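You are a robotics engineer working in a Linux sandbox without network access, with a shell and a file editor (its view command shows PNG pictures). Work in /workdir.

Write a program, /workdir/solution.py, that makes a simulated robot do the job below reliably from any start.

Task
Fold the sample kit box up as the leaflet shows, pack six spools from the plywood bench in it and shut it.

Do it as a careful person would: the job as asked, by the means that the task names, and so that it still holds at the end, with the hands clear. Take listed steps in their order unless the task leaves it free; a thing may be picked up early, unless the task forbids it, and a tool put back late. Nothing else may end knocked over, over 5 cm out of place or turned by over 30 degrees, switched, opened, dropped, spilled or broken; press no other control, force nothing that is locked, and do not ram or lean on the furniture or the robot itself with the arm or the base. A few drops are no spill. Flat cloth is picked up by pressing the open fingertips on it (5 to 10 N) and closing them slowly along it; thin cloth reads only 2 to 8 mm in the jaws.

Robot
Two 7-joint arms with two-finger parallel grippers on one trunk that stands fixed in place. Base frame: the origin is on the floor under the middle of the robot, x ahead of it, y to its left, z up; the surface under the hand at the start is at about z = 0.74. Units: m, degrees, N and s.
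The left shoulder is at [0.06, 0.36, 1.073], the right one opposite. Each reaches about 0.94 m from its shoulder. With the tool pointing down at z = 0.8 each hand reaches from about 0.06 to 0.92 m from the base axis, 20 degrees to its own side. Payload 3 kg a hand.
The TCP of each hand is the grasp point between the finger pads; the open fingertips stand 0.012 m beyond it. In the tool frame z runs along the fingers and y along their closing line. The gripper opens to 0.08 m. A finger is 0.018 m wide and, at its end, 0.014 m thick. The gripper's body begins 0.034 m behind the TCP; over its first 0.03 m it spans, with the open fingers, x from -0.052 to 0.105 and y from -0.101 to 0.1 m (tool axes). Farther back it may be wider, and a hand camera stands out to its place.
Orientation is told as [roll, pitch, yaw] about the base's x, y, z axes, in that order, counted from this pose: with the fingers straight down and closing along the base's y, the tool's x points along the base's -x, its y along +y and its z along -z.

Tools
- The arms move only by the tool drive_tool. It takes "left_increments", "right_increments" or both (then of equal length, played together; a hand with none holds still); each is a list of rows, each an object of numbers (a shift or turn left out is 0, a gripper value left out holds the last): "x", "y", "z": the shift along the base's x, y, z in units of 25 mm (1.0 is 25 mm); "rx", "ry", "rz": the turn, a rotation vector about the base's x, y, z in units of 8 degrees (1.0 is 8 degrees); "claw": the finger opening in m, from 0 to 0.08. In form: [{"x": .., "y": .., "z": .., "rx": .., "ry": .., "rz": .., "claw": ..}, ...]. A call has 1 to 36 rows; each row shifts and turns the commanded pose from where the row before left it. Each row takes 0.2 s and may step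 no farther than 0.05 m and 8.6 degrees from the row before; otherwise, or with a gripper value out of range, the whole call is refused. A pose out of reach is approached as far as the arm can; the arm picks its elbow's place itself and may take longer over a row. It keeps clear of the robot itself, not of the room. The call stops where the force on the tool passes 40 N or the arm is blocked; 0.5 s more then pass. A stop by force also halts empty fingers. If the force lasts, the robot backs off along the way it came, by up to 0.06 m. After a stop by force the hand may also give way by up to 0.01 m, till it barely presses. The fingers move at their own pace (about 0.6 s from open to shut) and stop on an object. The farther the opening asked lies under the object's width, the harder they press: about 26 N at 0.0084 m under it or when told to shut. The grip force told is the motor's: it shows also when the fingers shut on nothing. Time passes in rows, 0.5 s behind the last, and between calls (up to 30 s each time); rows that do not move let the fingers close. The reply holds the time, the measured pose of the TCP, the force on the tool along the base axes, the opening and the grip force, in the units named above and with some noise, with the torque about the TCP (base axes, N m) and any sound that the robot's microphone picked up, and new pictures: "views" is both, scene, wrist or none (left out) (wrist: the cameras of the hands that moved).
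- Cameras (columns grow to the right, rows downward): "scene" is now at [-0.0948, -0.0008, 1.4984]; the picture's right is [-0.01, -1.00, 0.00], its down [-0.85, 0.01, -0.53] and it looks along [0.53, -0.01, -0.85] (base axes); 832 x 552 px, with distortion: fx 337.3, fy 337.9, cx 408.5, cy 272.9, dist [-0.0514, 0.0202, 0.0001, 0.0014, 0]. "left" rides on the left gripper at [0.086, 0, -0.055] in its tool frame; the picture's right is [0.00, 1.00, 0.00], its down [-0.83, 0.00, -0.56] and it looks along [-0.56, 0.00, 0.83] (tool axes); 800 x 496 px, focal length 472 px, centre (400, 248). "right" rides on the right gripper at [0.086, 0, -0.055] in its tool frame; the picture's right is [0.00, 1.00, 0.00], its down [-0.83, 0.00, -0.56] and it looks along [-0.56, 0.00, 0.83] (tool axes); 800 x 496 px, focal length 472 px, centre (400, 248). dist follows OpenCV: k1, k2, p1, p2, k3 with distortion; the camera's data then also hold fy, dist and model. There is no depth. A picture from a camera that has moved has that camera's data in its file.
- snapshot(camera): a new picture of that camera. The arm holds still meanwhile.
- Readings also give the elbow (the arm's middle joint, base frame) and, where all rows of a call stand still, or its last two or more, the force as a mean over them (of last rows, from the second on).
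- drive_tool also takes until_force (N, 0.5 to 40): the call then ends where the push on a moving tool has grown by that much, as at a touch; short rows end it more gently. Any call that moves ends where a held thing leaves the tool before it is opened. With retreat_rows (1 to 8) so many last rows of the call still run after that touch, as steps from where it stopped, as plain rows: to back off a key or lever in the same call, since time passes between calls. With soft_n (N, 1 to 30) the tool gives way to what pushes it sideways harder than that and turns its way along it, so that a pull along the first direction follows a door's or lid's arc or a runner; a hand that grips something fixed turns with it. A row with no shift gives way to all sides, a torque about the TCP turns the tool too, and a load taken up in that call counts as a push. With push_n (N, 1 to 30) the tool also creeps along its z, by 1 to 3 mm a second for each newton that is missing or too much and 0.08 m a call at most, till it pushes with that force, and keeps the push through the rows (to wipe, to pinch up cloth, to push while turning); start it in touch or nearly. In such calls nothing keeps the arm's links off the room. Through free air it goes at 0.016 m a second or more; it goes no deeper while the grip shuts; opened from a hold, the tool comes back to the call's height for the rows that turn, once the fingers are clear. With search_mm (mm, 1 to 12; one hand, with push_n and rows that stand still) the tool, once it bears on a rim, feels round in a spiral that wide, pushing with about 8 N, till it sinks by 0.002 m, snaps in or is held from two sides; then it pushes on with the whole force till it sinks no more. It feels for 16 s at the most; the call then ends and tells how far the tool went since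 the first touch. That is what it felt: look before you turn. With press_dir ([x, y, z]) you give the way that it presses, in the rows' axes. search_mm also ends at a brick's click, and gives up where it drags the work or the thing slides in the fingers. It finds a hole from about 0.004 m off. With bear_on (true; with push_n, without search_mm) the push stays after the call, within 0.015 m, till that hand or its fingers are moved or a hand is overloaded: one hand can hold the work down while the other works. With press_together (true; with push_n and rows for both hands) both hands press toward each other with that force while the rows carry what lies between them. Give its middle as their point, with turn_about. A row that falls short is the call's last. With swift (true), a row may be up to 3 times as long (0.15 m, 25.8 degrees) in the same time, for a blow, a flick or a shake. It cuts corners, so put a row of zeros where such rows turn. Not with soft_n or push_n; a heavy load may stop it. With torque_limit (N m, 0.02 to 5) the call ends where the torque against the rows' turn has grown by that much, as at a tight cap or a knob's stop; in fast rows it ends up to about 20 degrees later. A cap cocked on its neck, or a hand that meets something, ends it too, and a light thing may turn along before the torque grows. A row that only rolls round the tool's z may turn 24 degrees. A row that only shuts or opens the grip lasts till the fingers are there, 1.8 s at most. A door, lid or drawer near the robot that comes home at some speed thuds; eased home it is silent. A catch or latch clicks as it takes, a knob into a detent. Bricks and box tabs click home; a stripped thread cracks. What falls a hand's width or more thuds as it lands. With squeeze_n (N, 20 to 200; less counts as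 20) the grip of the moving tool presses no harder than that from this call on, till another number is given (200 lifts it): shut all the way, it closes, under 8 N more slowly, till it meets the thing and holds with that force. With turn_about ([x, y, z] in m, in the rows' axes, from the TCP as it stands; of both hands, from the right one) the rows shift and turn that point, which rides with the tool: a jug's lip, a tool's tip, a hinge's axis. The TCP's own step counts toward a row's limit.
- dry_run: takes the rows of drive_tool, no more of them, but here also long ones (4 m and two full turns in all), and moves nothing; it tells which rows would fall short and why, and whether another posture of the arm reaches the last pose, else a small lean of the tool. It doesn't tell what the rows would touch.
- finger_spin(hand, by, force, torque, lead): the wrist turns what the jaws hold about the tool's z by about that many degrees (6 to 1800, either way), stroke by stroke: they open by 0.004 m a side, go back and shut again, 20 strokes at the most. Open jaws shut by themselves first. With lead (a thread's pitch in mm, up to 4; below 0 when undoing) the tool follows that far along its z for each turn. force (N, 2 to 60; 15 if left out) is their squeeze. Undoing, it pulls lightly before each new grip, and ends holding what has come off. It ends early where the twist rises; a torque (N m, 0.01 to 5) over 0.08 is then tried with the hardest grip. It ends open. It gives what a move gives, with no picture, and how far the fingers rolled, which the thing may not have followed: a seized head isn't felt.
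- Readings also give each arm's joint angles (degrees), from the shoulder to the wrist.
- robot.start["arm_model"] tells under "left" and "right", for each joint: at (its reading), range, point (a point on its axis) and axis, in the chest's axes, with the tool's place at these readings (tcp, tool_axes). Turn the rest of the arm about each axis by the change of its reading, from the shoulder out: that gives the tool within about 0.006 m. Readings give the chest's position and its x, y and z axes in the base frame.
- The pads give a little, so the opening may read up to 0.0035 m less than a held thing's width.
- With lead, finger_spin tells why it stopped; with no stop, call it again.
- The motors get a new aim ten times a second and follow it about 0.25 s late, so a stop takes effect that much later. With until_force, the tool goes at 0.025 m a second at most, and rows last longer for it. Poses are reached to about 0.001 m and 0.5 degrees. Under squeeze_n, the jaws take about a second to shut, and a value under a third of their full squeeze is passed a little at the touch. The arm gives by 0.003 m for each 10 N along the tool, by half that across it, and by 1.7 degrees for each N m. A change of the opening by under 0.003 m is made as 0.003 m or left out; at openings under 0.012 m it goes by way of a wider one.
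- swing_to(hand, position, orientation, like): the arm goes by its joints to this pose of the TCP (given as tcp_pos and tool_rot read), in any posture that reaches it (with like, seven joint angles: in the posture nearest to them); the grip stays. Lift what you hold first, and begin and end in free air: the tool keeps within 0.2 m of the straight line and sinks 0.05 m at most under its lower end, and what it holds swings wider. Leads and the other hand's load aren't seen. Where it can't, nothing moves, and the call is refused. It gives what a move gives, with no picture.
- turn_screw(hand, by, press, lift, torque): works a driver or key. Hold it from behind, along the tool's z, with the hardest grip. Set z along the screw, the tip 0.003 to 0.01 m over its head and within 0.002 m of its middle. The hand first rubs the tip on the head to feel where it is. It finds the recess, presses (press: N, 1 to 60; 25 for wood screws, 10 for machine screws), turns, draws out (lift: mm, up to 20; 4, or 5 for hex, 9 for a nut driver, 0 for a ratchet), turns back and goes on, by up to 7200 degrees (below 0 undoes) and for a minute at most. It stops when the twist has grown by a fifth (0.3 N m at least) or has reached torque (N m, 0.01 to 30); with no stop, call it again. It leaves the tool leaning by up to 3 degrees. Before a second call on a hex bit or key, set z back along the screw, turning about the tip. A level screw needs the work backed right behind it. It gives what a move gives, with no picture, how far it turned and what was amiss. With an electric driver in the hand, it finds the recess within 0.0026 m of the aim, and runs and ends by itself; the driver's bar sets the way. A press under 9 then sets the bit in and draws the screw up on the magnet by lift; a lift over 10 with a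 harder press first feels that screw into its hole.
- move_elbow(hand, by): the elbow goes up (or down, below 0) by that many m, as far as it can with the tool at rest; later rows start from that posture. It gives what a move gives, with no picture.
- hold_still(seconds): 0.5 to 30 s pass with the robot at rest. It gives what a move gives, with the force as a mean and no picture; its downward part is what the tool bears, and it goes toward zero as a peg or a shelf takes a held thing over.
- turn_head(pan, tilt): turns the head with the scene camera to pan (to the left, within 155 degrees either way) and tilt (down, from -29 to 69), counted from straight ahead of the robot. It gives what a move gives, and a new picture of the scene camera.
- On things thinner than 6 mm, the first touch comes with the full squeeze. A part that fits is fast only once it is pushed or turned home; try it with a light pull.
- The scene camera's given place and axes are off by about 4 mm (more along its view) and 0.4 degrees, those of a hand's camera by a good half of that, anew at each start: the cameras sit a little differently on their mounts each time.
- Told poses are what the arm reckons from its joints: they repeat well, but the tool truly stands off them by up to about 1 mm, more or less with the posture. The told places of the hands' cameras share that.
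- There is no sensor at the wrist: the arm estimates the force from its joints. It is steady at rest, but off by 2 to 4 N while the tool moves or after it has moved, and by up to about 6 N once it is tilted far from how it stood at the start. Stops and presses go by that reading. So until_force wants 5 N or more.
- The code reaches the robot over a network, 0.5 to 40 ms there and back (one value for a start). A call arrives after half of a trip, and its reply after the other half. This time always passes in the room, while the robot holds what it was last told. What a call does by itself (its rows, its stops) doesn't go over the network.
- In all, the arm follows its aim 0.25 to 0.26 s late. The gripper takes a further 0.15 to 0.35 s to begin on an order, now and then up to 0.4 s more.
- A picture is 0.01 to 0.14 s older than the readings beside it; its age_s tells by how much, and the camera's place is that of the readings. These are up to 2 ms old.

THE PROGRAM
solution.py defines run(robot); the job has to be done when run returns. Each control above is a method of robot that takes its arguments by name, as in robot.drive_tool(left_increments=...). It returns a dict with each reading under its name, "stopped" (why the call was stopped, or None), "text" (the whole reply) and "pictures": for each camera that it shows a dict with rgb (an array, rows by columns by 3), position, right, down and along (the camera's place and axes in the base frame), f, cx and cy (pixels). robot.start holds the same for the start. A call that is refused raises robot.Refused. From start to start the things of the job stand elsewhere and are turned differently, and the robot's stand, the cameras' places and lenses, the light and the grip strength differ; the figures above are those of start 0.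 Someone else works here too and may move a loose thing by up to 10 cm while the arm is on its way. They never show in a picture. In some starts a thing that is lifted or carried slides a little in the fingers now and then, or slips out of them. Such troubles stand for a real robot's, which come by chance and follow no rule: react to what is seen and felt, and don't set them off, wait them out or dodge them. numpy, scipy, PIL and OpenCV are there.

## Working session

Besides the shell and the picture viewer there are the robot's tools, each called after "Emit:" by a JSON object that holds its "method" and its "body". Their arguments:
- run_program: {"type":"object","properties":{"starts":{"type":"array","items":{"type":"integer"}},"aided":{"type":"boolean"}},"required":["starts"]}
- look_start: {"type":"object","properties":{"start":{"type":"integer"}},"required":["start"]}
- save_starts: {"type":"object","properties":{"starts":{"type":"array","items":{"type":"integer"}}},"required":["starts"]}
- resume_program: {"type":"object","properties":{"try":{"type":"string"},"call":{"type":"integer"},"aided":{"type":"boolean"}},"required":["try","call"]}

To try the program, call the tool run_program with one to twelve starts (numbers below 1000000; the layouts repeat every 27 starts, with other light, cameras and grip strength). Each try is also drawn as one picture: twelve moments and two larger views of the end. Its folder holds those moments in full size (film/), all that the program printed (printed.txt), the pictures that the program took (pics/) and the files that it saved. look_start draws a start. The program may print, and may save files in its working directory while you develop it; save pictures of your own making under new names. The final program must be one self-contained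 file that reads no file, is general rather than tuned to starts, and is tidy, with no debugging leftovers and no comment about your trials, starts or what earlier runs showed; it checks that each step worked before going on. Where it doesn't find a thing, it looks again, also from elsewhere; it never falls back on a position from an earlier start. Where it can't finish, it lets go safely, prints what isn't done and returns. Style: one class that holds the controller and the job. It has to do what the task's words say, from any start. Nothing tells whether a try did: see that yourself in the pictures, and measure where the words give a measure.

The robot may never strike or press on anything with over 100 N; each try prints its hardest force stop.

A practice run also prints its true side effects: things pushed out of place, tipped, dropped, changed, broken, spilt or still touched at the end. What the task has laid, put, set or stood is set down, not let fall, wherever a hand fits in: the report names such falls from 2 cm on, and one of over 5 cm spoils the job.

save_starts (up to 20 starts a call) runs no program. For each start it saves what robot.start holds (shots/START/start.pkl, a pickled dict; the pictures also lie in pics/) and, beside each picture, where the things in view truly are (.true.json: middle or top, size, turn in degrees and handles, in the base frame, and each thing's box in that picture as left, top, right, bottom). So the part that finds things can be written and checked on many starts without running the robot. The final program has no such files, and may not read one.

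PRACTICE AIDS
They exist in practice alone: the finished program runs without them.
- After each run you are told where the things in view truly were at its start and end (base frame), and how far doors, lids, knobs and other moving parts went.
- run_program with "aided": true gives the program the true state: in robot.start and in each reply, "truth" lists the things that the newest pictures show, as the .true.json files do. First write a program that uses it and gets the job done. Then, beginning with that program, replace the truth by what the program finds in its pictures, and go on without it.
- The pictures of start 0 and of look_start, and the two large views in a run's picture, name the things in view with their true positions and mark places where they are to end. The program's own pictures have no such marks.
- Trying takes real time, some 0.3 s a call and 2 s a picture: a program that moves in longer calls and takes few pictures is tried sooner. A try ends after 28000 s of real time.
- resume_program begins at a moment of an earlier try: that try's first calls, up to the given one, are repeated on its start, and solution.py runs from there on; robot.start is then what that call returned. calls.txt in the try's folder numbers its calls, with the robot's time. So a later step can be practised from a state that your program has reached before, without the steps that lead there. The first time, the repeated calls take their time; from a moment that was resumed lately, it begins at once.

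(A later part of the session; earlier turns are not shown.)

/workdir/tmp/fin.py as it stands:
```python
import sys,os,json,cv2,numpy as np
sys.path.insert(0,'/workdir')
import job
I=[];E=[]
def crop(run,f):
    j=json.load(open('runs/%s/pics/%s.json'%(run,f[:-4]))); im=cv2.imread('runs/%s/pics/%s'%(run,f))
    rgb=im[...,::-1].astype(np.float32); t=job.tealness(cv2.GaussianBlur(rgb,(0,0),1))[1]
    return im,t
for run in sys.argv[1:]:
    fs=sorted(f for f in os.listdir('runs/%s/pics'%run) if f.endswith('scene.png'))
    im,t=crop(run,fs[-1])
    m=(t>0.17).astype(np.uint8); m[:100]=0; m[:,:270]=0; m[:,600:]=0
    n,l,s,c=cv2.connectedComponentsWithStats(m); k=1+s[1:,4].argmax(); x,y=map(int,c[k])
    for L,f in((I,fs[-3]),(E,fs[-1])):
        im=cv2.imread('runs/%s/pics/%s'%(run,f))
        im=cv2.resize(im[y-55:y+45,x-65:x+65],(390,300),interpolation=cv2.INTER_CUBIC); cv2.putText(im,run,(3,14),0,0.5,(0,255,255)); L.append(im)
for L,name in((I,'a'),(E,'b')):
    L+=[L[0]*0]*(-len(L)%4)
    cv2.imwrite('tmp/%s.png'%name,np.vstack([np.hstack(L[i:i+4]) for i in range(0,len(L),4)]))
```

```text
start 544: the program ran to its end; ended at 792 s after 430 calls; force stops 1, the hardest at 40 N; side effects: none; picture: runs/071_start544/film.png
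truly, at the start (base frame, m): sample kit box middle [0.399, -0.04, 0.741], turned -86.0 degrees; spool middle [0.512, 0.244, 0.752], turned -30.0 degrees; sample kit box inside top [0.401, -0.04, 0.743], turned -86.0 degrees; spool middle [0.46, 0.159, 0.752], turned -42.0 degrees; spool middle [0.263, -0.266, 0.752], turned -1.0 degrees; spool middle [0.289, 0.189, 0.752], turned -67.0 degrees; spool middle [0.325, -0.345, 0.752], turned -8.0 degrees; spool middle [0.396, -0.277, 0.752], turned 7.0 degrees; sample kit box left lid wing middle [0.576, 0.078, 0.741], turned to 0.0 degrees (shut 90.0, open 0.0); sample kit box left back ear middle [0.484, 0.082, 0.741], turned to 0.0 degrees (shut 90.0, open 0.0); sample kit box left side middle [0.392, 0.076, 0.741], turned to 0.0 degrees (shut 90.0, open 0.0); sample kit box right lid wing middle [0.59, -0.133, 0.741], turned to 0.0 degrees (shut 90.0, open 0.0); sample kit box right back ear middle [0.5, -0.149, 0.741], turned to 0.0 degrees (shut 90.0, open 0.0); sample kit box lid middle [0.58, -0.028, 0.741], turned to 0.0 degrees (shut 90.0, open 0.0); sample kit box lid flap middle [0.664, -0.022, 0.741], turned to 0.0 degrees (shut 90.0, open 0.0); sample kit box back wall middle [0.492, -0.034, 0.741], turned to -0.0 degrees (shut 90.0, open 0.0)
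truly, at the end (base frame, m): sample kit box middle [0.393, -0.048, 0.741], turned -82.0 degrees; sample kit box inside top [0.394, -0.047, 0.743], turned -82.0 degrees; sample kit box right side middle [0.406, -0.141, 0.763], turned to 89.7 degrees (shut 90.0, open 0.0); sample kit box right lid wing middle [0.41, -0.133, 0.765], turned to 98.8 degrees (shut 90.0, open 0.0); sample kit box left back ear middle [0.45, 0.031, 0.763], turned to 89.3 degrees (shut 90.0, open 0.0); sample kit box left lid wing middle [0.385, 0.041, 0.765], turned to 93.4 degrees (shut 90.0, open 0.0); sample kit box left side middle [0.379, 0.046, 0.763], turned to 89.8 degrees (shut 90.0, open 0.0); sample kit box back wall middle [0.464, -0.037, 0.763], turned to 87.3 degrees (shut 90.0, open 0.0); sample kit box lid middle [0.4, -0.046, 0.781], turned to 95.4 degrees (shut 90.0, open 0.0); sample kit box wall top middle [0.325, -0.058, 0.784], turned to 91.4 degrees (shut 90.0, open 0.0); sample kit box inner wall middle [0.329, -0.057, 0.763], turned to 87.7 degrees (shut 90.0, open 0.0); sample kit box lid flap middle [0.333, -0.056, 0.761], turned to 84.1 degrees (shut 90.0, open 0.0); sample kit box front wall middle [0.321, -0.058, 0.763], turned to 89.3 degrees (shut 90.0, open 0.0); box leaflet middle [0.786, -0.043, 0.873], turned -90.0 degrees
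truly, parts that move: sample kit box left lid wing turns from 90 (shut) to 0 (open) degrees: 0 at the start, 0 to 162.4 on the way, 93.4 at the end; sample kit box left back ear turns from 90 (shut) to 0 (open) degrees: 0 at the start, -29.1 to 149.5 on the way, 89.3 at the end; sample kit box left side turns from 90 (shut) to 0 (open) degrees: 0 at the start, 0 to 146.8 on the way, 89.8 at the end; sample kit box right lid wing turns from 90 (shut) to 0 (open) degrees: 0 at the start, 0 to 169.3 on the way, 98.8 at the end; sample kit box right back ear turns from 90 (shut) to 0 (open) degrees: 0 at the start, -42.2 to 149.6 on the way, 89.3 at the end; sample kit box lid turns from 90 (shut) to 0 (open) degrees: 0 at the start, -1.8 to 95.4 on the way, 95.4 at the end; sample kit box lid flap turns from 90 (shut) to 0 (open) degrees: 0 at the start, 0 to 114.1 on the way, 84.1 at the end; sample kit box back wall turns from 90 (shut) to 0 (open) degrees: -0 at the start, -1.9 to 90.6 on the way, 87.3 at the end
The box is folded, packed and shut.

start 548: the program ran to its end; ended at 822 s after 451 calls; force stops 0; side effects: none; picture: runs/071_start548/film.png
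truly, at the start (base frame, m): sample kit box middle [0.466, -0.116, 0.741], turned -97.0 degrees; spool middle [0.432, -0.277, 0.752], turned 12.0 degrees; sample kit box inside top [0.467, -0.117, 0.743], turned -97.0 degrees; spool middle [0.558, 0.121, 0.752], turned -32.0 degrees; spool middle [0.525, -0.395, 0.752], turned 46.0 degrees; spool middle [0.611, 0.196, 0.752], turned -104.0 degrees; spool middle [0.516, -0.3, 0.752], turned 41.0 degrees; spool middle [0.332, 0.14, 0.752], turned -60.0 degrees; sample kit box right back ear middle [0.543, -0.243, 0.741], turned to 0.0 degrees (shut 90.0, open 0.0); sample kit box right lid wing middle [0.634, -0.245, 0.741], turned to 0.0 degrees (shut 90.0, open 0.0); sample kit box right side middle [0.451, -0.231, 0.741], turned to 0.0 degrees (shut 90.0, open 0.0); sample kit box left back ear middle [0.572, -0.014, 0.741], turned to 0.0 degrees (shut 90.0, open 0.0); sample kit box back wall middle [0.558, -0.128, 0.741], turned to -0.0 degrees (shut 90.0, open 0.0); sample kit box lid middle [0.645, -0.14, 0.741], turned to 0.0 degrees (shut 90.0, open 0.0); sample kit box left lid wing middle [0.662, -0.035, 0.741], turned to 0.0 degrees (shut 90.0, open 0.0); sample kit box left side middle [0.48, -0.002, 0.741], turned to 0.0 degrees (shut 90.0, open 0.0)
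truly, at the end (base frame, m): sample kit box middle [0.466, -0.116, 0.741], turned -100.0 degrees; sample kit box inside top [0.467, -0.117, 0.743], turned -100.0 degrees; sample kit box left side middle [0.481, -0.023, 0.763], turned to 89.7 degrees (shut 90.0, open 0.0); sample kit box right side middle [0.45, -0.209, 0.763], turned to 90.0 degrees (shut 90.0, open 0.0); sample kit box right lid wing middle [0.456, -0.204, 0.765], turned to 94.1 degrees (shut 90.0, open 0.0); sample kit box left lid wing middle [0.485, -0.031, 0.765], turned to 96.3 degrees (shut 90.0, open 0.0); sample kit box wall top middle [0.398, -0.105, 0.785], turned to 87.9 degrees (shut 90.0, open 0.0); sample kit box lid middle [0.473, -0.117, 0.781], turned to 95.5 degrees (shut 90.0, open 0.0); sample kit box back wall middle [0.537, -0.128, 0.763], turned to 87.3 degrees (shut 90.0, open 0.0); sample kit box inner wall middle [0.402, -0.105, 0.764], turned to 91.2 degrees (shut 90.0, open 0.0); sample kit box front wall middle [0.395, -0.104, 0.763], turned to 89.3 degrees (shut 90.0, open 0.0); sample kit box lid flap middle [0.406, -0.106, 0.761], turned to 84.0 degrees (shut 90.0, open 0.0)
truly, parts that move: sample kit box right back ear turns from 90 (shut) to 0 (open) degrees: 0 at the start, -18.1 to 149.4 on the way, 89.4 at the end; sample kit box right lid wing turns from 90 (shut) to 0 (open) degrees: 0 at the start, 0 to 163.6 on the way, 94.1 at the end; sample kit box right side turns from 90 (shut) to 0 (open) degrees: 0 at the start, 0 to 149.1 on the way, 90 at the end; sample kit box left back ear turns from 90 (shut) to 0 (open) degrees: 0 at the start, -12.8 to 150 on the way, 89.3 at the end; sample kit box back wall turns from 90 (shut) to 0 (open) degrees: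 -0 at the start, -0.8 to 90.6 on the way, 87.3 at the end; sample kit box lid turns from 90 (shut) to 0 (open) degrees: 0 at the start, -0.2 to 95.5 on the way, 95.5 at the end; sample kit box left lid wing turns from 90 (shut) to 0 (open) degrees: 0 at the start, 0 to 165.4 on the way, 96.3 at the end; sample kit box left side turns from 90 (shut) to 0 (open) degrees: 0 at the start, 0 to 146.5 on the way, 89.7 at the end
packing spool 5: the spool could not be brought to its place
The box is folded, packed and shut.

start 549: the program ran to its end; ended at 806 s after 446 calls; force stops 0; side effects: none; picture: runs/071_start549/film.png
truly, at the start (base frame, m): sample kit box middle [0.446, -0.106, 0.741], turned -87.0 degrees; spool middle [0.459, -0.312, 0.752], turned 70.0 degrees; sample kit box inside top [0.448, -0.105, 0.743], turned -87.0 degrees; spool middle [0.385, 0.148, 0.752], turned -99.0 degrees; spool middle [0.352, -0.283, 0.752], turned -38.0 degrees; spool middle [0.339, -0.371, 0.752], turned 16.0 degrees; spool middle [0.309, 0.127, 0.752], turned -68.0 degrees; spool middle [0.507, 0.129, 0.752], turned -32.0 degrees; sample kit box left back ear middle [0.533, 0.014, 0.741], turned to 0.0 degrees (shut 90.0, open 0.0); sample kit box left side middle [0.44, 0.01, 0.741], turned to 0.0 degrees (shut 90.0, open 0.0); sample kit box left lid wing middle [0.624, 0.009, 0.741], turned to 0.0 degrees (shut 90.0, open 0.0); sample kit box right back ear middle [0.544, -0.216, 0.741], turned to 0.0 degrees (shut 90.0, open 0.0); sample kit box right side middle [0.452, -0.221, 0.741], turned to 0.0 degrees (shut 90.0, open 0.0); sample kit box left front ear middle [0.345, 0.005, 0.741], turned to -0.0 degrees (shut 90.0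, open 0.0); sample kit box back wall middle [0.539, -0.101, 0.741], turned to -0.0 degrees (shut 90.0, open 0.0); sample kit box right lid wing middle [0.635, -0.202, 0.741], turned to 0.0 degrees (shut 90.0, open 0.0)
truly, at the end (base frame, m): sample kit box middle [0.437, -0.113, 0.741], turned -85.0 degrees; sample kit box inside top [0.439, -0.113, 0.743], turned -85.0 degrees; sample kit box right side middle [0.446, -0.206, 0.763], turned to 89.9 degrees (shut 90.0, open 0.0); sample kit box right lid wing middle [0.45, -0.2, 0.765], turned to 93.5 degrees (shut 90.0, open 0.0); sample kit box left side middle [0.428, -0.019, 0.763], turned to 89.6 degrees (shut 90.0, open 0.0); sample kit box left lid wing middle [0.433, -0.023, 0.765], turned to 90.5 degrees (shut 90.0, open 0.0); sample kit box lid middle [0.444, -0.112, 0.782], turned to 94.9 degrees (shut 90.0, open 0.0); sample kit box wall top middle [0.369, -0.119, 0.785], turned to 88.6 degrees (shut 90.0, open 0.0); sample kit box back wall middle [0.509, -0.106, 0.763], turned to 87.6 degrees (shut 90.0, open 0.0); sample kit box inner wall middle [0.373, -0.119, 0.764], turned to 90.5 degrees (shut 90.0, open 0.0); sample kit box lid flap middle [0.377, -0.119, 0.761], turned to 84.7 degrees (shut 90.0, open 0.0); sample kit box front wall middle [0.366, -0.12, 0.763], turned to 89.3 degrees (shut 90.0, open 0.0); box leaflet middle [0.832, -0.073, 0.873], turned -91.0 degrees
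truly, parts that move: sample kit box left back ear turns from 90 (shut) to 0 (open) degrees: 0 at the start, -12.9 to 150.3 on the way, 89.4 at the end; sample kit box left side turns from 90 (shut) to 0 (open) degrees: 0 at the start, 0 to 146.5 on the way, 89.6 at the end; sample kit box left lid wing turns from 90 (shut) to 0 (open) degrees: 0 at the start, -0.2 to 159.8 on the way, 90.5 at the end; sample kit box right back ear turns from 90 (shut) to 0 (open) degrees: 0 at the start, -16.1 to 149.2 on the way, 89.4 at the end; sample kit box right side turns from 90 (shut) to 0 (open) degrees: 0 at the start, 0 to 148.1 on the way, 89.9 at the end; sample kit box left front ear turns from 90 (shut) to 0 (open) degrees: -0 at the start, -27.9 to 149.8 on the way, 89.5 at the end; sample kit box back wall turns from 90 (shut) to 0 (open) degrees: -0 at the start, -0.4 to 90.6 on the way, 87.6 at the end; sample kit box right lid wing turns from 90 (shut) to 0 (open) degrees: 0 at the start, 0 to 162.4 on the way, 93.5 at the end
The box is folded, packed and shut.

start 550: the program ran to its end; ended at 789 s after 432 calls; force stops 2, the hardest at 40 N; side effects: none; picture: runs/071_start550/film.png
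truly, at the start (base frame, m): sample kit box middle [0.421, -0.043, 0.741], turned -98.0 degrees; spool middle [0.414, -0.298, 0.752], turned 62.0 degrees; sample kit box inside top [0.423, -0.043, 0.743], turned -98.0 degrees; spool middle [0.343, 0.151, 0.752], turned -67.0 degrees; spool middle [0.285, -0.249, 0.752], turned -32.0 degrees; spool middle [0.453, 0.137, 0.752], turned -75.0 degrees; spool middle [0.348, -0.398, 0.752], turned 5.0 degrees; spool middle [0.44, 0.22, 0.752], turned -93.0 degrees; sample kit box right side middle [0.404, -0.157, 0.741], turned to 0.0 degrees (shut 90.0, open 0.0); sample kit box right back ear middle [0.496, -0.171, 0.741], turned to 0.0 degrees (shut 90.0, open 0.0); sample kit box right front ear middle [0.31, -0.143, 0.741], turned to -0.0 degrees (shut 90.0, open 0.0); sample kit box right lid wing middle [0.588, -0.174, 0.741], turned to 0.0 degrees (shut 90.0, open 0.0); sample kit box left lid wing middle [0.619, 0.035, 0.741], turned to 0.0 degrees (shut 90.0, open 0.0); sample kit box left back ear middle [0.53, 0.058, 0.741], turned to 0.0 degrees (shut 90.0, open 0.0); sample kit box back wall middle [0.514, -0.056, 0.741], turned to -0.0 degrees (shut 90.0, open 0.0); sample kit box lid middle [0.601, -0.069, 0.741], turned to 0.0 degrees (shut 90.0, open 0.0)
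truly, at the end (base frame, m): sample kit box middle [0.428, -0.051, 0.741], turned -97.0 degrees; sample kit box inside top [0.429, -0.051, 0.743], turned -97.0 degrees; sample kit box left side middle [0.439, 0.043, 0.763], turned to 89.6 degrees (shut 90.0, open 0.0); sample kit box left lid wing middle [0.443, 0.035, 0.765], turned to 97.9 degrees (shut 90.0, open 0.0); sample kit box right side middle [0.416, -0.144, 0.763], turned to 90.1 degrees (shut 90.0, open 0.0); sample kit box right lid wing middle [0.422, -0.139, 0.765], turned to 96.8 degrees (shut 90.0, open 0.0); sample kit box lid middle [0.435, -0.052, 0.781], turned to 95.4 degrees (shut 90.0, open 0.0); sample kit box back wall middle [0.5, -0.06, 0.763], turned to 87.3 degrees (shut 90.0, open 0.0); sample kit box wall top middle [0.36, -0.043, 0.785], turned to 90.6 degrees (shut 90.0, open 0.0); sample kit box inner wall middle [0.363, -0.043, 0.763], turned to 88.5 degrees (shut 90.0, open 0.0); sample kit box lid flap middle [0.368, -0.044, 0.761], turned to 84.1 degrees (shut 90.0, open 0.0); sample kit box front wall middle [0.356, -0.042, 0.763], turned to 89.3 degrees (shut 90.0, open 0.0)
truly, parts that move: sample kit box right side turns from 90 (shut) to 0 (open) degrees: 0 at the start, 0 to 148 on the way, 90.1 at the end; sample kit box right back ear turns from 90 (shut) to 0 (open) degrees: 0 at the start, -15.7 to 150.1 on the way, 89.4 at the end; sample kit box right front ear turns from 90 (shut) to 0 (open) degrees: -0 at the start, -34.2 to 149.7 on the way, 89.5 at the end; sample kit box right lid wing turns from 90 (shut) to 0 (open) degrees: 0 at the start, 0 to 165.5 on the way, 96.8 at the end; sample kit box left lid wing turns from 90 (shut) to 0 (open) degrees: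 0 at the start, 0 to 167.8 on the way, 97.9 at the end; sample kit box left back ear turns from 90 (shut) to 0 (open) degrees: 0 at the start, -36.4 to 149.6 on the way, 89.3 at the end; sample kit box back wall turns from 90 (shut) to 0 (open) degrees: -0 at the start, -0.3 to 90.6 on the way, 87.3 at the end; sample kit box lid turns from 90 (shut) to 0 (open) degrees: 0 at the start, -0.3 to 95.4 on the way, 95.4 at the end
The box is folded, packed and shut.

start 553: the program ran to its end; ended at 816 s after 445 calls; force stops 4, the hardest at 40 N; side effects: none; picture: runs/071_start553/film.png
truly, at the start (base frame, m): sample kit box middle [0.495, 0.022, 0.741], turned -109.0 degrees; spool middle [0.642, -0.217, 0.752], turned 0.0 degrees; sample kit box inside top [0.497, 0.021, 0.743], turned -109.0 degrees; spool middle [0.482, -0.186, 0.752], turned 14.0 degrees; spool middle [0.398, 0.217, 0.752], turned -102.0 degrees; spool middle [0.509, -0.294, 0.752], turned -12.0 degrees; spool middle [0.475, 0.294, 0.752], turned -44.0 degrees; spool middle [0.554, 0.24, 0.752], turned -38.0 degrees; sample kit box right back ear middle [0.546, -0.117, 0.741], turned to 0.0 degrees (shut 90.0, open 0.0); sample kit box right side middle [0.459, -0.088, 0.741], turned to 0.0 degrees (shut 90.0, open 0.0); sample kit box right lid wing middle [0.636, -0.137, 0.741], turned to 0.0 degrees (shut 90.0, open 0.0); sample kit box left front ear middle [0.442, 0.162, 0.741], turned to -0.0 degrees (shut 90.0, open 0.0); sample kit box left side middle [0.532, 0.132, 0.741], turned to 0.0 degrees (shut 90.0, open 0.0); sample kit box right front ear middle [0.368, -0.057, 0.741], turned to -0.0 degrees (shut 90.0, open 0.0); sample kit box back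 wall middle [0.584, -0.008, 0.741], turned to -0.0 degrees (shut 90.0, open 0.0); sample kit box lid middle [0.667, -0.036, 0.741], turned to -0.0 degrees (shut 90.0, open 0.0)
truly, at the end (base frame, m): sample kit box middle [0.471, 0.029, 0.741], turned -109.0 degrees; sample kit box inside top [0.472, 0.029, 0.743], turned -109.0 degrees; sample kit box left side middle [0.502, 0.118, 0.763], turned to 89.5 degrees (shut 90.0, open 0.0); sample kit box right side middle [0.439, -0.059, 0.763], turned to 89.5 degrees (shut 90.0, open 0.0); sample kit box right lid wing middle [0.446, -0.054, 0.766], turned to 98.3 degrees (shut 90.0, open 0.0); sample kit box left lid wing middle [0.504, 0.11, 0.766], turned to 97.4 degrees (shut 90.0, open 0.0); sample kit box left front ear middle [0.428, 0.115, 0.763], turned to 89.5 degrees (shut 90.0, open 0.0); sample kit box right back ear middle [0.512, -0.059, 0.763], turned to 89.3 degrees (shut 90.0, open 0.0); sample kit box wall top middle [0.406, 0.052, 0.785], turned to 80.8 degrees (shut 90.0, open 0.0); sample kit box lid middle [0.477, 0.027, 0.782], turned to 94.8 degrees (shut 90.0, open 0.0); sample kit box inner wall middle [0.41, 0.051, 0.764], turned to 98.2 degrees (shut 90.0, open 0.0); sample kit box front wall middle [0.403, 0.053, 0.763], turned to 89.4 degrees (shut 90.0, open 0.0); sample kit box lid flap middle [0.414, 0.049, 0.762], turned to 84.9 degrees (shut 90.0, open 0.0); sample kit box back wall middle [0.539, 0.005, 0.763], turned to 87.5 degrees (shut 90.0, open 0.0)
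truly, parts that move: sample kit box right back ear turns from 90 (shut) to 0 (open) degrees: 0 at the start, -12.9 to 150.1 on the way, 89.3 at the end; sample kit box right side turns from 90 (shut) to 0 (open) degrees: 0 at the start, 0 to 146.4 on the way, 89.5 at the end; sample kit box right lid wing turns from 90 (shut) to 0 (open) degrees: 0 at the start, -0.1 to 167.8 on the way, 98.3 at the end; sample kit box left front ear turns from 90 (shut) to 0 (open) degrees: -0 at the start, -28 to 149.9 on the way, 89.5 at the end; sample kit box left side turns from 90 (shut) to 0 (open) degrees: 0 at the start, 0 to 146.6 on the way, 89.5 at the end; sample kit box right front ear turns from 90 (shut) to 0 (open) degrees: -0 at the start, -27.9 to 150.1 on the way, 89.5 at the end; sample kit box back wall turns from 90 (shut) to 0 (open) degrees: -0 at the start, -0.6 to 90.6 on the way, 87.5 at the end; sample kit box lid turns from 90 (shut) to 0 (open) degrees: -0 at the start, -0.4 to 94.8 on the way, 94.8 at the end
The box is folded, packed and shut.

start 554: the program ran to its end; ended at 844 s after 467 calls; force stops 3, the hardest at 40 N; side effects: none; picture: runs/071_start554/film.png
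truly, at the start (base frame, m): sample kit box middle [0.49, -0.072, 0.741], turned -92.0 degrees; spool middle [0.462, -0.285, 0.752], turned 44.0 degrees; sample kit box inside top [0.492, -0.073, 0.743], turned -92.0 degrees; spool middle [0.375, 0.148, 0.752], turned -69.0 degrees; spool middle [0.508, 0.247, 0.752], turned -93.0 degrees; spool middle [0.42, -0.39, 0.752], turned 39.0 degrees; spool middle [0.449, 0.147, 0.752], turned -63.0 degrees; spool middle [0.35, -0.287, 0.752], turned -47.0 degrees; sample kit box right back ear middle [0.579, -0.191, 0.741], turned to 0.0 degrees (shut 90.0, open 0.0); sample kit box right side middle [0.486, -0.188, 0.741], turned to 0.0 degrees (shut 90.0, open 0.0); sample kit box right lid wing middle [0.671, -0.184, 0.741], turned to 0.0 degrees (shut 90.0, open 0.0); sample kit box left back ear middle [0.586, 0.04, 0.741], turned to 0.0 degrees (shut 90.0, open 0.0); sample kit box right front ear middle [0.391, -0.185, 0.741], turned to -0.0 degrees (shut 90.0, open 0.0); sample kit box left lid wing middle [0.677, 0.028, 0.741], turned to 0.0 degrees (shut 90.0, open 0.0); sample kit box left side middle [0.493, 0.043, 0.741], turned to 0.0 degrees (shut 90.0, open 0.0); sample kit box back wall middle [0.583, -0.075, 0.741], turned to -0.0 degrees (shut 90.0, open 0.0)
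truly, at the end (base frame, m): sample kit box middle [0.457, -0.115, 0.741], turned -82.0 degrees; sample kit box inside top [0.459, -0.115, 0.743], turned -82.0 degrees; sample kit box right side middle [0.47, -0.209, 0.763], turned to 89.9 degrees (shut 90.0, open 0.0); sample kit box right lid wing middle [0.474, -0.201, 0.766], turned to 97.4 degrees (shut 90.0, open 0.0); sample kit box left side middle [0.445, -0.022, 0.763], turned to 89.5 degrees (shut 90.0, open 0.0); sample kit box left lid wing middle [0.45, -0.028, 0.766], turned to 94.9 degrees (shut 90.0, open 0.0); sample kit box lid middle [0.464, -0.115, 0.782], turned to 94.9 degrees (shut 90.0, open 0.0); sample kit box wall top middle [0.389, -0.125, 0.785], turned to 89.3 degrees (shut 90.0, open 0.0); sample kit box back wall middle [0.529, -0.106, 0.763], turned to 87.2 degrees (shut 90.0, open 0.0); sample kit box inner wall middle [0.393, -0.124, 0.763], turned to 89.8 degrees (shut 90.0, open 0.0); sample kit box lid flap middle [0.397, -0.123, 0.762], turned to 84.6 degrees (shut 90.0, open 0.0); sample kit box front wall middle [0.386, -0.125, 0.763], turned to 89.3 degrees (shut 90.0, open 0.0)
truly, parts that move: sample kit box right back ear turns from 90 (shut) to 0 (open) degrees: 0 at the start, -23.3 to 149.7 on the way, 89.3 at the end; sample kit box right side turns from 90 (shut) to 0 (open) degrees: 0 at the start, 0 to 151.2 on the way, 89.9 at the end; sample kit box right lid wing turns from 90 (shut) to 0 (open) degrees: 0 at the start, 0 to 167.5 on the way, 97.4 at the end; sample kit box left back ear turns from 90 (shut) to 0 (open) degrees: 0 at the start, -13 to 149.6 on the way, 89.3 at the end; sample kit box right front ear turns from 90 (shut) to 0 (open) degrees: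 -0 at the start, -47.2 to 150.1 on the way, 89.5 at the end; sample kit box left lid wing turns from 90 (shut) to 0 (open) degrees: 0 at the start, 0 to 163.2 on the way, 94.9 at the end; sample kit box left side turns from 90 (shut) to 0 (open) degrees: 0 at the start, 0 to 146.6 on the way, 89.5 at the end; sample kit box back wall turns from 90 (shut) to 0 (open) degrees: -0 at the start, -0.5 to 90.6 on the way, 87.2 at the end
The box is folded, packed and shut.

start 555: the program ran to its end; ended at 777 s after 429 calls; force stops 0; side effects: none; picture: runs/071_start555/film.png
truly, at the start (base frame, m): sample kit box middle [0.479, -0.138, 0.741], turned -98.0 degrees; spool middle [0.423, -0.343, 0.752], turned -11.0 degrees; sample kit box inside top [0.481, -0.139, 0.743], turned -98.0 degrees; spool middle [0.487, 0.196, 0.752], turned -31.0 degrees; spool middle [0.346, 0.051, 0.752], turned -128.0 degrees; spool middle [0.589, -0.337, 0.752], turned 19.0 degrees; spool middle [0.565, -0.443, 0.752], turned 40.0 degrees; spool middle [0.594, 0.082, 0.752], turned -7.0 degrees; sample kit box left side middle [0.496, -0.024, 0.741], turned to 0.0 degrees (shut 90.0, open 0.0); sample kit box left front ear middle [0.402, -0.01, 0.741], turned to -0.0 degrees (shut 90.0, open 0.0); sample kit box right back ear middle [0.554, -0.266, 0.741], turned to 0.0 degrees (shut 90.0, open 0.0); sample kit box left back ear middle [0.588, -0.037, 0.741], turned to 0.0 degrees (shut 90.0, open 0.0); sample kit box right side middle [0.463, -0.253, 0.741], turned to 0.0 degrees (shut 90.0, open 0.0); sample kit box right lid wing middle [0.646, -0.269, 0.741], turned to 0.0 degrees (shut 90.0, open 0.0); sample kit box front wall middle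 [0.387, -0.125, 0.741], turned to -0.0 degrees (shut 90.0, open 0.0); sample kit box wall top middle [0.362, -0.121, 0.741], turned to -0.0 degrees (shut 90.0, open 0.0)
truly, at the end (base frame, m): sample kit box middle [0.468, -0.137, 0.741], turned -97.0 degrees; sample kit box inside top [0.469, -0.137, 0.743], turned -97.0 degrees; sample kit box left side middle [0.48, -0.044, 0.763], turned to 89.5 degrees (shut 90.0, open 0.0); sample kit box right lid wing middle [0.461, -0.227, 0.766], turned to 87.7 degrees (shut 90.0, open 0.0); sample kit box right side middle [0.455, -0.23, 0.763], turned to 89.9 degrees (shut 90.0, open 0.0); sample kit box left lid wing middle [0.484, -0.05, 0.766], turned to 94.6 degrees (shut 90.0, open 0.0); sample kit box wall top middle [0.4, -0.128, 0.785], turned to 89.7 degrees (shut 90.0, open 0.0); sample kit box lid middle [0.475, -0.138, 0.782], turned to 94.9 degrees (shut 90.0, open 0.0); sample kit box inner wall middle [0.403, -0.129, 0.763], turned to 89.3 degrees (shut 90.0, open 0.0); sample kit box lid flap middle [0.408, -0.129, 0.762], turned to 84.6 degrees (shut 90.0, open 0.0); sample kit box front wall middle [0.396, -0.128, 0.763], turned to 89.3 degrees (shut 90.0, open 0.0); sample kit box back wall middle [0.54, -0.146, 0.763], turned to 87.2 degrees (shut 90.0, open 0.0)
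truly, parts that move: sample kit box left side turns from 90 (shut) to 0 (open) degrees: 0 at the start, 0 to 146.5 on the way, 89.5 at the end; sample kit box left front ear turns from 90 (shut) to 0 (open) degrees: -0 at the start, -27.9 to 149.9 on the way, 89.5 at the end; sample kit box right back ear turns from 90 (shut) to 0 (open) degrees: 0 at the start, -16.3 to 149.5 on the way, 89.3 at the end; sample kit box left back ear turns from 90 (shut) to 0 (open) degrees: 0 at the start, -12.9 to 149.3 on the way, 89.3 at the end; sample kit box right side turns from 90 (shut) to 0 (open) degrees: 0 at the start, 0 to 148.4 on the way, 89.9 at the end; sample kit box right lid wing turns from 90 (shut) to 0 (open) degrees: 0 at the start, 0 to 149.8 on the way, 87.7 at the end; sample kit box front wall turns from 90 (shut) to 0 (open) degrees: -0 at the start, -0 to 90.9 on the way, 89.3 at the end; sample kit box wall top turns from 90 (shut) to 0 (open) degrees: -0 at the start, -0.2 to 98.2 on the way, 89.7 at the end
The box is folded, packed and shut.

start 563: the program ran to its end; ended at 848 s after 465 calls; force stops 1, the hardest at 40 N; side effects: none; picture: runs/071_start563/film.png
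truly, at the start (base frame, m): sample kit box middle [0.45, 0.061, 0.741], turned -110.0 degrees; spool middle [0.458, 0.317, 0.752], turned -48.0 degrees; sample kit box inside top [0.452, 0.06, 0.743], turned -110.0 degrees; spool middle [0.338, -0.191, 0.752], turned 18.0 degrees; spool middle [0.548, -0.212, 0.752], turned 66.0 degrees; spool middle [0.49, 0.234, 0.752], turned -51.0 degrees; spool middle [0.454, -0.283, 0.752], turned -21.0 degrees; spool middle [0.315, 0.261, 0.752], turned -106.0 degrees; sample kit box left back ear middle [0.577, 0.137, 0.741], turned to 0.0 degrees (shut 90.0, open 0.0); sample kit box left side middle [0.49, 0.169, 0.741], turned to 0.0 degrees (shut 90.0, open 0.0); sample kit box left lid wing middle [0.659, 0.097, 0.741], turned to 0.0 degrees (shut 90.0, open 0.0); sample kit box right lid wing middle [0.586, -0.102, 0.741], turned to 0.0 degrees (shut 90.0, open 0.0); sample kit box left front ear middle [0.4, 0.202, 0.741], turned to -0.0 degrees (shut 90.0, open 0.0); sample kit box back wall middle [0.538, 0.029, 0.741], turned to -0.0 degrees (shut 90.0, open 0.0); sample kit box right back ear middle [0.497, -0.079, 0.741], turned to 0.0 degrees (shut 90.0, open 0.0); sample kit box lid middle [0.62, -0.002, 0.741], turned to 0.0 degrees (shut 90.0, open 0.0)
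truly, at the end (base frame, m): sample kit box middle [0.412, 0.068, 0.741], turned -106.0 degrees; sample kit box inside top [0.413, 0.067, 0.743], turned -106.0 degrees; sample kit box left side middle [0.437, 0.159, 0.763], turned to 89.5 degrees (shut 90.0, open 0.0); sample kit box right back ear middle [0.459, -0.018, 0.763], turned to 89.3 degrees (shut 90.0, open 0.0); sample kit box left lid wing middle [0.44, 0.151, 0.766], turned to 94.9 degrees (shut 90.0, open 0.0); sample kit box right lid wing middle [0.393, -0.018, 0.766], turned to 97.1 degrees (shut 90.0, open 0.0); sample kit box right side middle [0.386, -0.023, 0.763], turned to 89.5 degrees (shut 90.0, open 0.0); sample kit box back wall middle [0.482, 0.048, 0.763], turned to 87.2 degrees (shut 90.0, open 0.0); sample kit box lid middle [0.418, 0.066, 0.782], turned to 94.9 degrees (shut 90.0, open 0.0); sample kit box wall top middle [0.346, 0.086, 0.785], turned to 88.7 degrees (shut 90.0, open 0.0); sample kit box inner wall middle [0.349, 0.085, 0.764], turned to 90.4 degrees (shut 90.0, open 0.0); sample kit box lid flap middle [0.354, 0.084, 0.762], turned to 84.6 degrees (shut 90.0, open 0.0); sample kit box front wall middle [0.343, 0.087, 0.763], turned to 89.3 degrees (shut 90.0, open 0.0)
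truly, parts that move: sample kit box left back ear turns from 90 (shut) to 0 (open) degrees: 0 at the start, -12.8 to 149.5 on the way, 89.3 at the end; sample kit box left side turns from 90 (shut) to 0 (open) degrees: 0 at the start, 0 to 146.3 on the way, 89.5 at the end; sample kit box left lid wing turns from 90 (shut) to 0 (open) degrees: 0 at the start, 0 to 164 on the way, 94.9 at the end; sample kit box right lid wing turns from 90 (shut) to 0 (open) degrees: 0 at the start, 0 to 166.4 on the way, 97.1 at the end; sample kit box left front ear turns from 90 (shut) to 0 (open) degrees: -0 at the start, -27.9 to 149.8 on the way, 89.5 at the end; sample kit box back wall turns from 90 (shut) to 0 (open) degrees: -0 at the start, -2 to 90.6 on the way, 87.2 at the end; sample kit box right back ear turns from 90 (shut) to 0 (open) degrees: 0 at the start, -12.9 to 149.9 on the way, 89.3 at the end; sample kit box lid turns from 90 (shut) to 0 (open) degrees: 0 at the start, -1.9 to 94.9 on the way, 94.9 at the end
packing spool 2: a finger met something
The box is folded, packed and shut.

start 564: the program ran to its end; ended at 863 s after 469 calls; force stops 2, the hardest at 40 N; side effects: none; picture: runs/071_start564/film.png
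truly, at the start (base frame, m): sample kit box middle [0.453, -0.022, 0.741], turned -67.0 degrees; spool middle [0.399, -0.329, 0.752], turned -25.0 degrees; sample kit box inside top [0.455, -0.021, 0.743], turned -67.0 degrees; spool middle [0.446, 0.196, 0.752], turned -19.0 degrees; spool middle [0.374, -0.224, 0.752], turned -16.0 degrees; spool middle [0.296, 0.17, 0.752], turned -61.0 degrees; spool middle [0.522, -0.226, 0.752], turned 39.0 degrees; spool middle [0.552, 0.239, 0.752], turned -95.0 degrees; sample kit box left lid wing middle [0.581, 0.148, 0.741], turned to 0.0 degrees (shut 90.0, open 0.0); sample kit box left back ear middle [0.493, 0.121, 0.741], turned to 0.0 degrees (shut 90.0, open 0.0); sample kit box lid middle [0.62, 0.05, 0.741], turned to 0.0 degrees (shut 90.0, open 0.0); sample kit box back wall middle [0.539, 0.015, 0.741], turned to -0.0 degrees (shut 90.0, open 0.0); sample kit box left side middle [0.408, 0.084, 0.741], turned to 0.0 degrees (shut 90.0, open 0.0); sample kit box lid flap middle [0.697, 0.082, 0.741], turned to 0.0 degrees (shut 90.0, open 0.0); sample kit box right back ear middle [0.584, -0.091, 0.741], turned to 0.0 degrees (shut 90.0, open 0.0); sample kit box right side middle [0.499, -0.128, 0.741], turned to 0.0 degrees (shut 90.0, open 0.0)
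truly, at the end (base frame, m): sample kit box middle [0.398, -0.04, 0.741], turned -69.0 degrees; sample kit box inside top [0.4, -0.04, 0.743], turned -69.0 degrees; sample kit box left back ear middle [0.437, 0.049, 0.763], turned to 89.3 degrees (shut 90.0, open 0.0); sample kit box right side middle [0.433, -0.128, 0.763], turned to 89.5 degrees (shut 90.0, open 0.0); sample kit box right lid wing middle [0.436, -0.122, 0.766], turned to 88.6 degrees (shut 90.0, open 0.0); sample kit box left lid wing middle [0.37, 0.044, 0.766], turned to 91.4 degrees (shut 90.0, open 0.0); sample kit box left side middle [0.364, 0.047, 0.763], turned to 89.5 degrees (shut 90.0, open 0.0); sample kit box back wall middle [0.466, -0.014, 0.763], turned to 87.2 degrees (shut 90.0, open 0.0); sample kit box lid middle [0.405, -0.038, 0.782], turned to 94.6 degrees (shut 90.0, open 0.0); sample kit box wall top middle [0.335, -0.065, 0.785], turned to 88.1 degrees (shut 90.0, open 0.0); sample kit box lid flap middle [0.342, -0.062, 0.763], turned to 84.9 degrees (shut 90.0, open 0.0); sample kit box inner wall middle [0.338, -0.064, 0.764], turned to 91.0 degrees (shut 90.0, open 0.0); sample kit box front wall middle [0.331, -0.067, 0.763], turned to 89.3 degrees (shut 90.0, open 0.0)
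truly, parts that move: sample kit box left lid wing turns from 90 (shut) to 0 (open) degrees: 0 at the start, 0 to 161 on the way, 91.4 at the end; sample kit box left back ear turns from 90 (shut) to 0 (open) degrees: 0 at the start, -12.9 to 150 on the way, 89.3 at the end; sample kit box lid turns from 90 (shut) to 0 (open) degrees: 0 at the start, -1.6 to 94.6 on the way, 94.6 at the end; sample kit box back wall turns from 90 (shut) to 0 (open) degrees: -0 at the start, -0.3 to 90.6 on the way, 87.2 at the end; sample kit box left side turns from 90 (shut) to 0 (open) degrees: 0 at the start, 0 to 146.6 on the way, 89.5 at the end; sample kit box lid flap turns from 90 (shut) to 0 (open) degrees: 0 at the start, 0 to 110.8 on the way, 84.9 at the end; sample kit box right back ear turns from 90 (shut) to 0 (open) degrees: 0 at the start, -12.7 to 149.5 on the way, 89.3 at the end; sample kit box right side turns from 90 (shut) to 0 (open) degrees: 0 at the start, 0 to 146.3 on the way, 89.5 at the end
While carrying a spool: stopped in row 4 (left hand): the held thing left the tool; the commanded pose is now the measured one
packing spool 4: the spool has slipped out of the grip
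The box is folded, packed and shut.
```

```bash
cd /workdir && python3 tmp/fin.py $(ls runs | grep ^071) && mkdir -p tmp/good071 && cp solution.py tmp/good071/ && ls -la tmp/a.png tmp/b.png && wc solution.py
```

```text
-rw-r--r-- 1 agent agent 1462922 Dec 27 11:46 tmp/a.png
-rw-r--r-- 1 agent agent 1451892 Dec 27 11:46 tmp/b.png
 1790 11088 91214 solution.py
```

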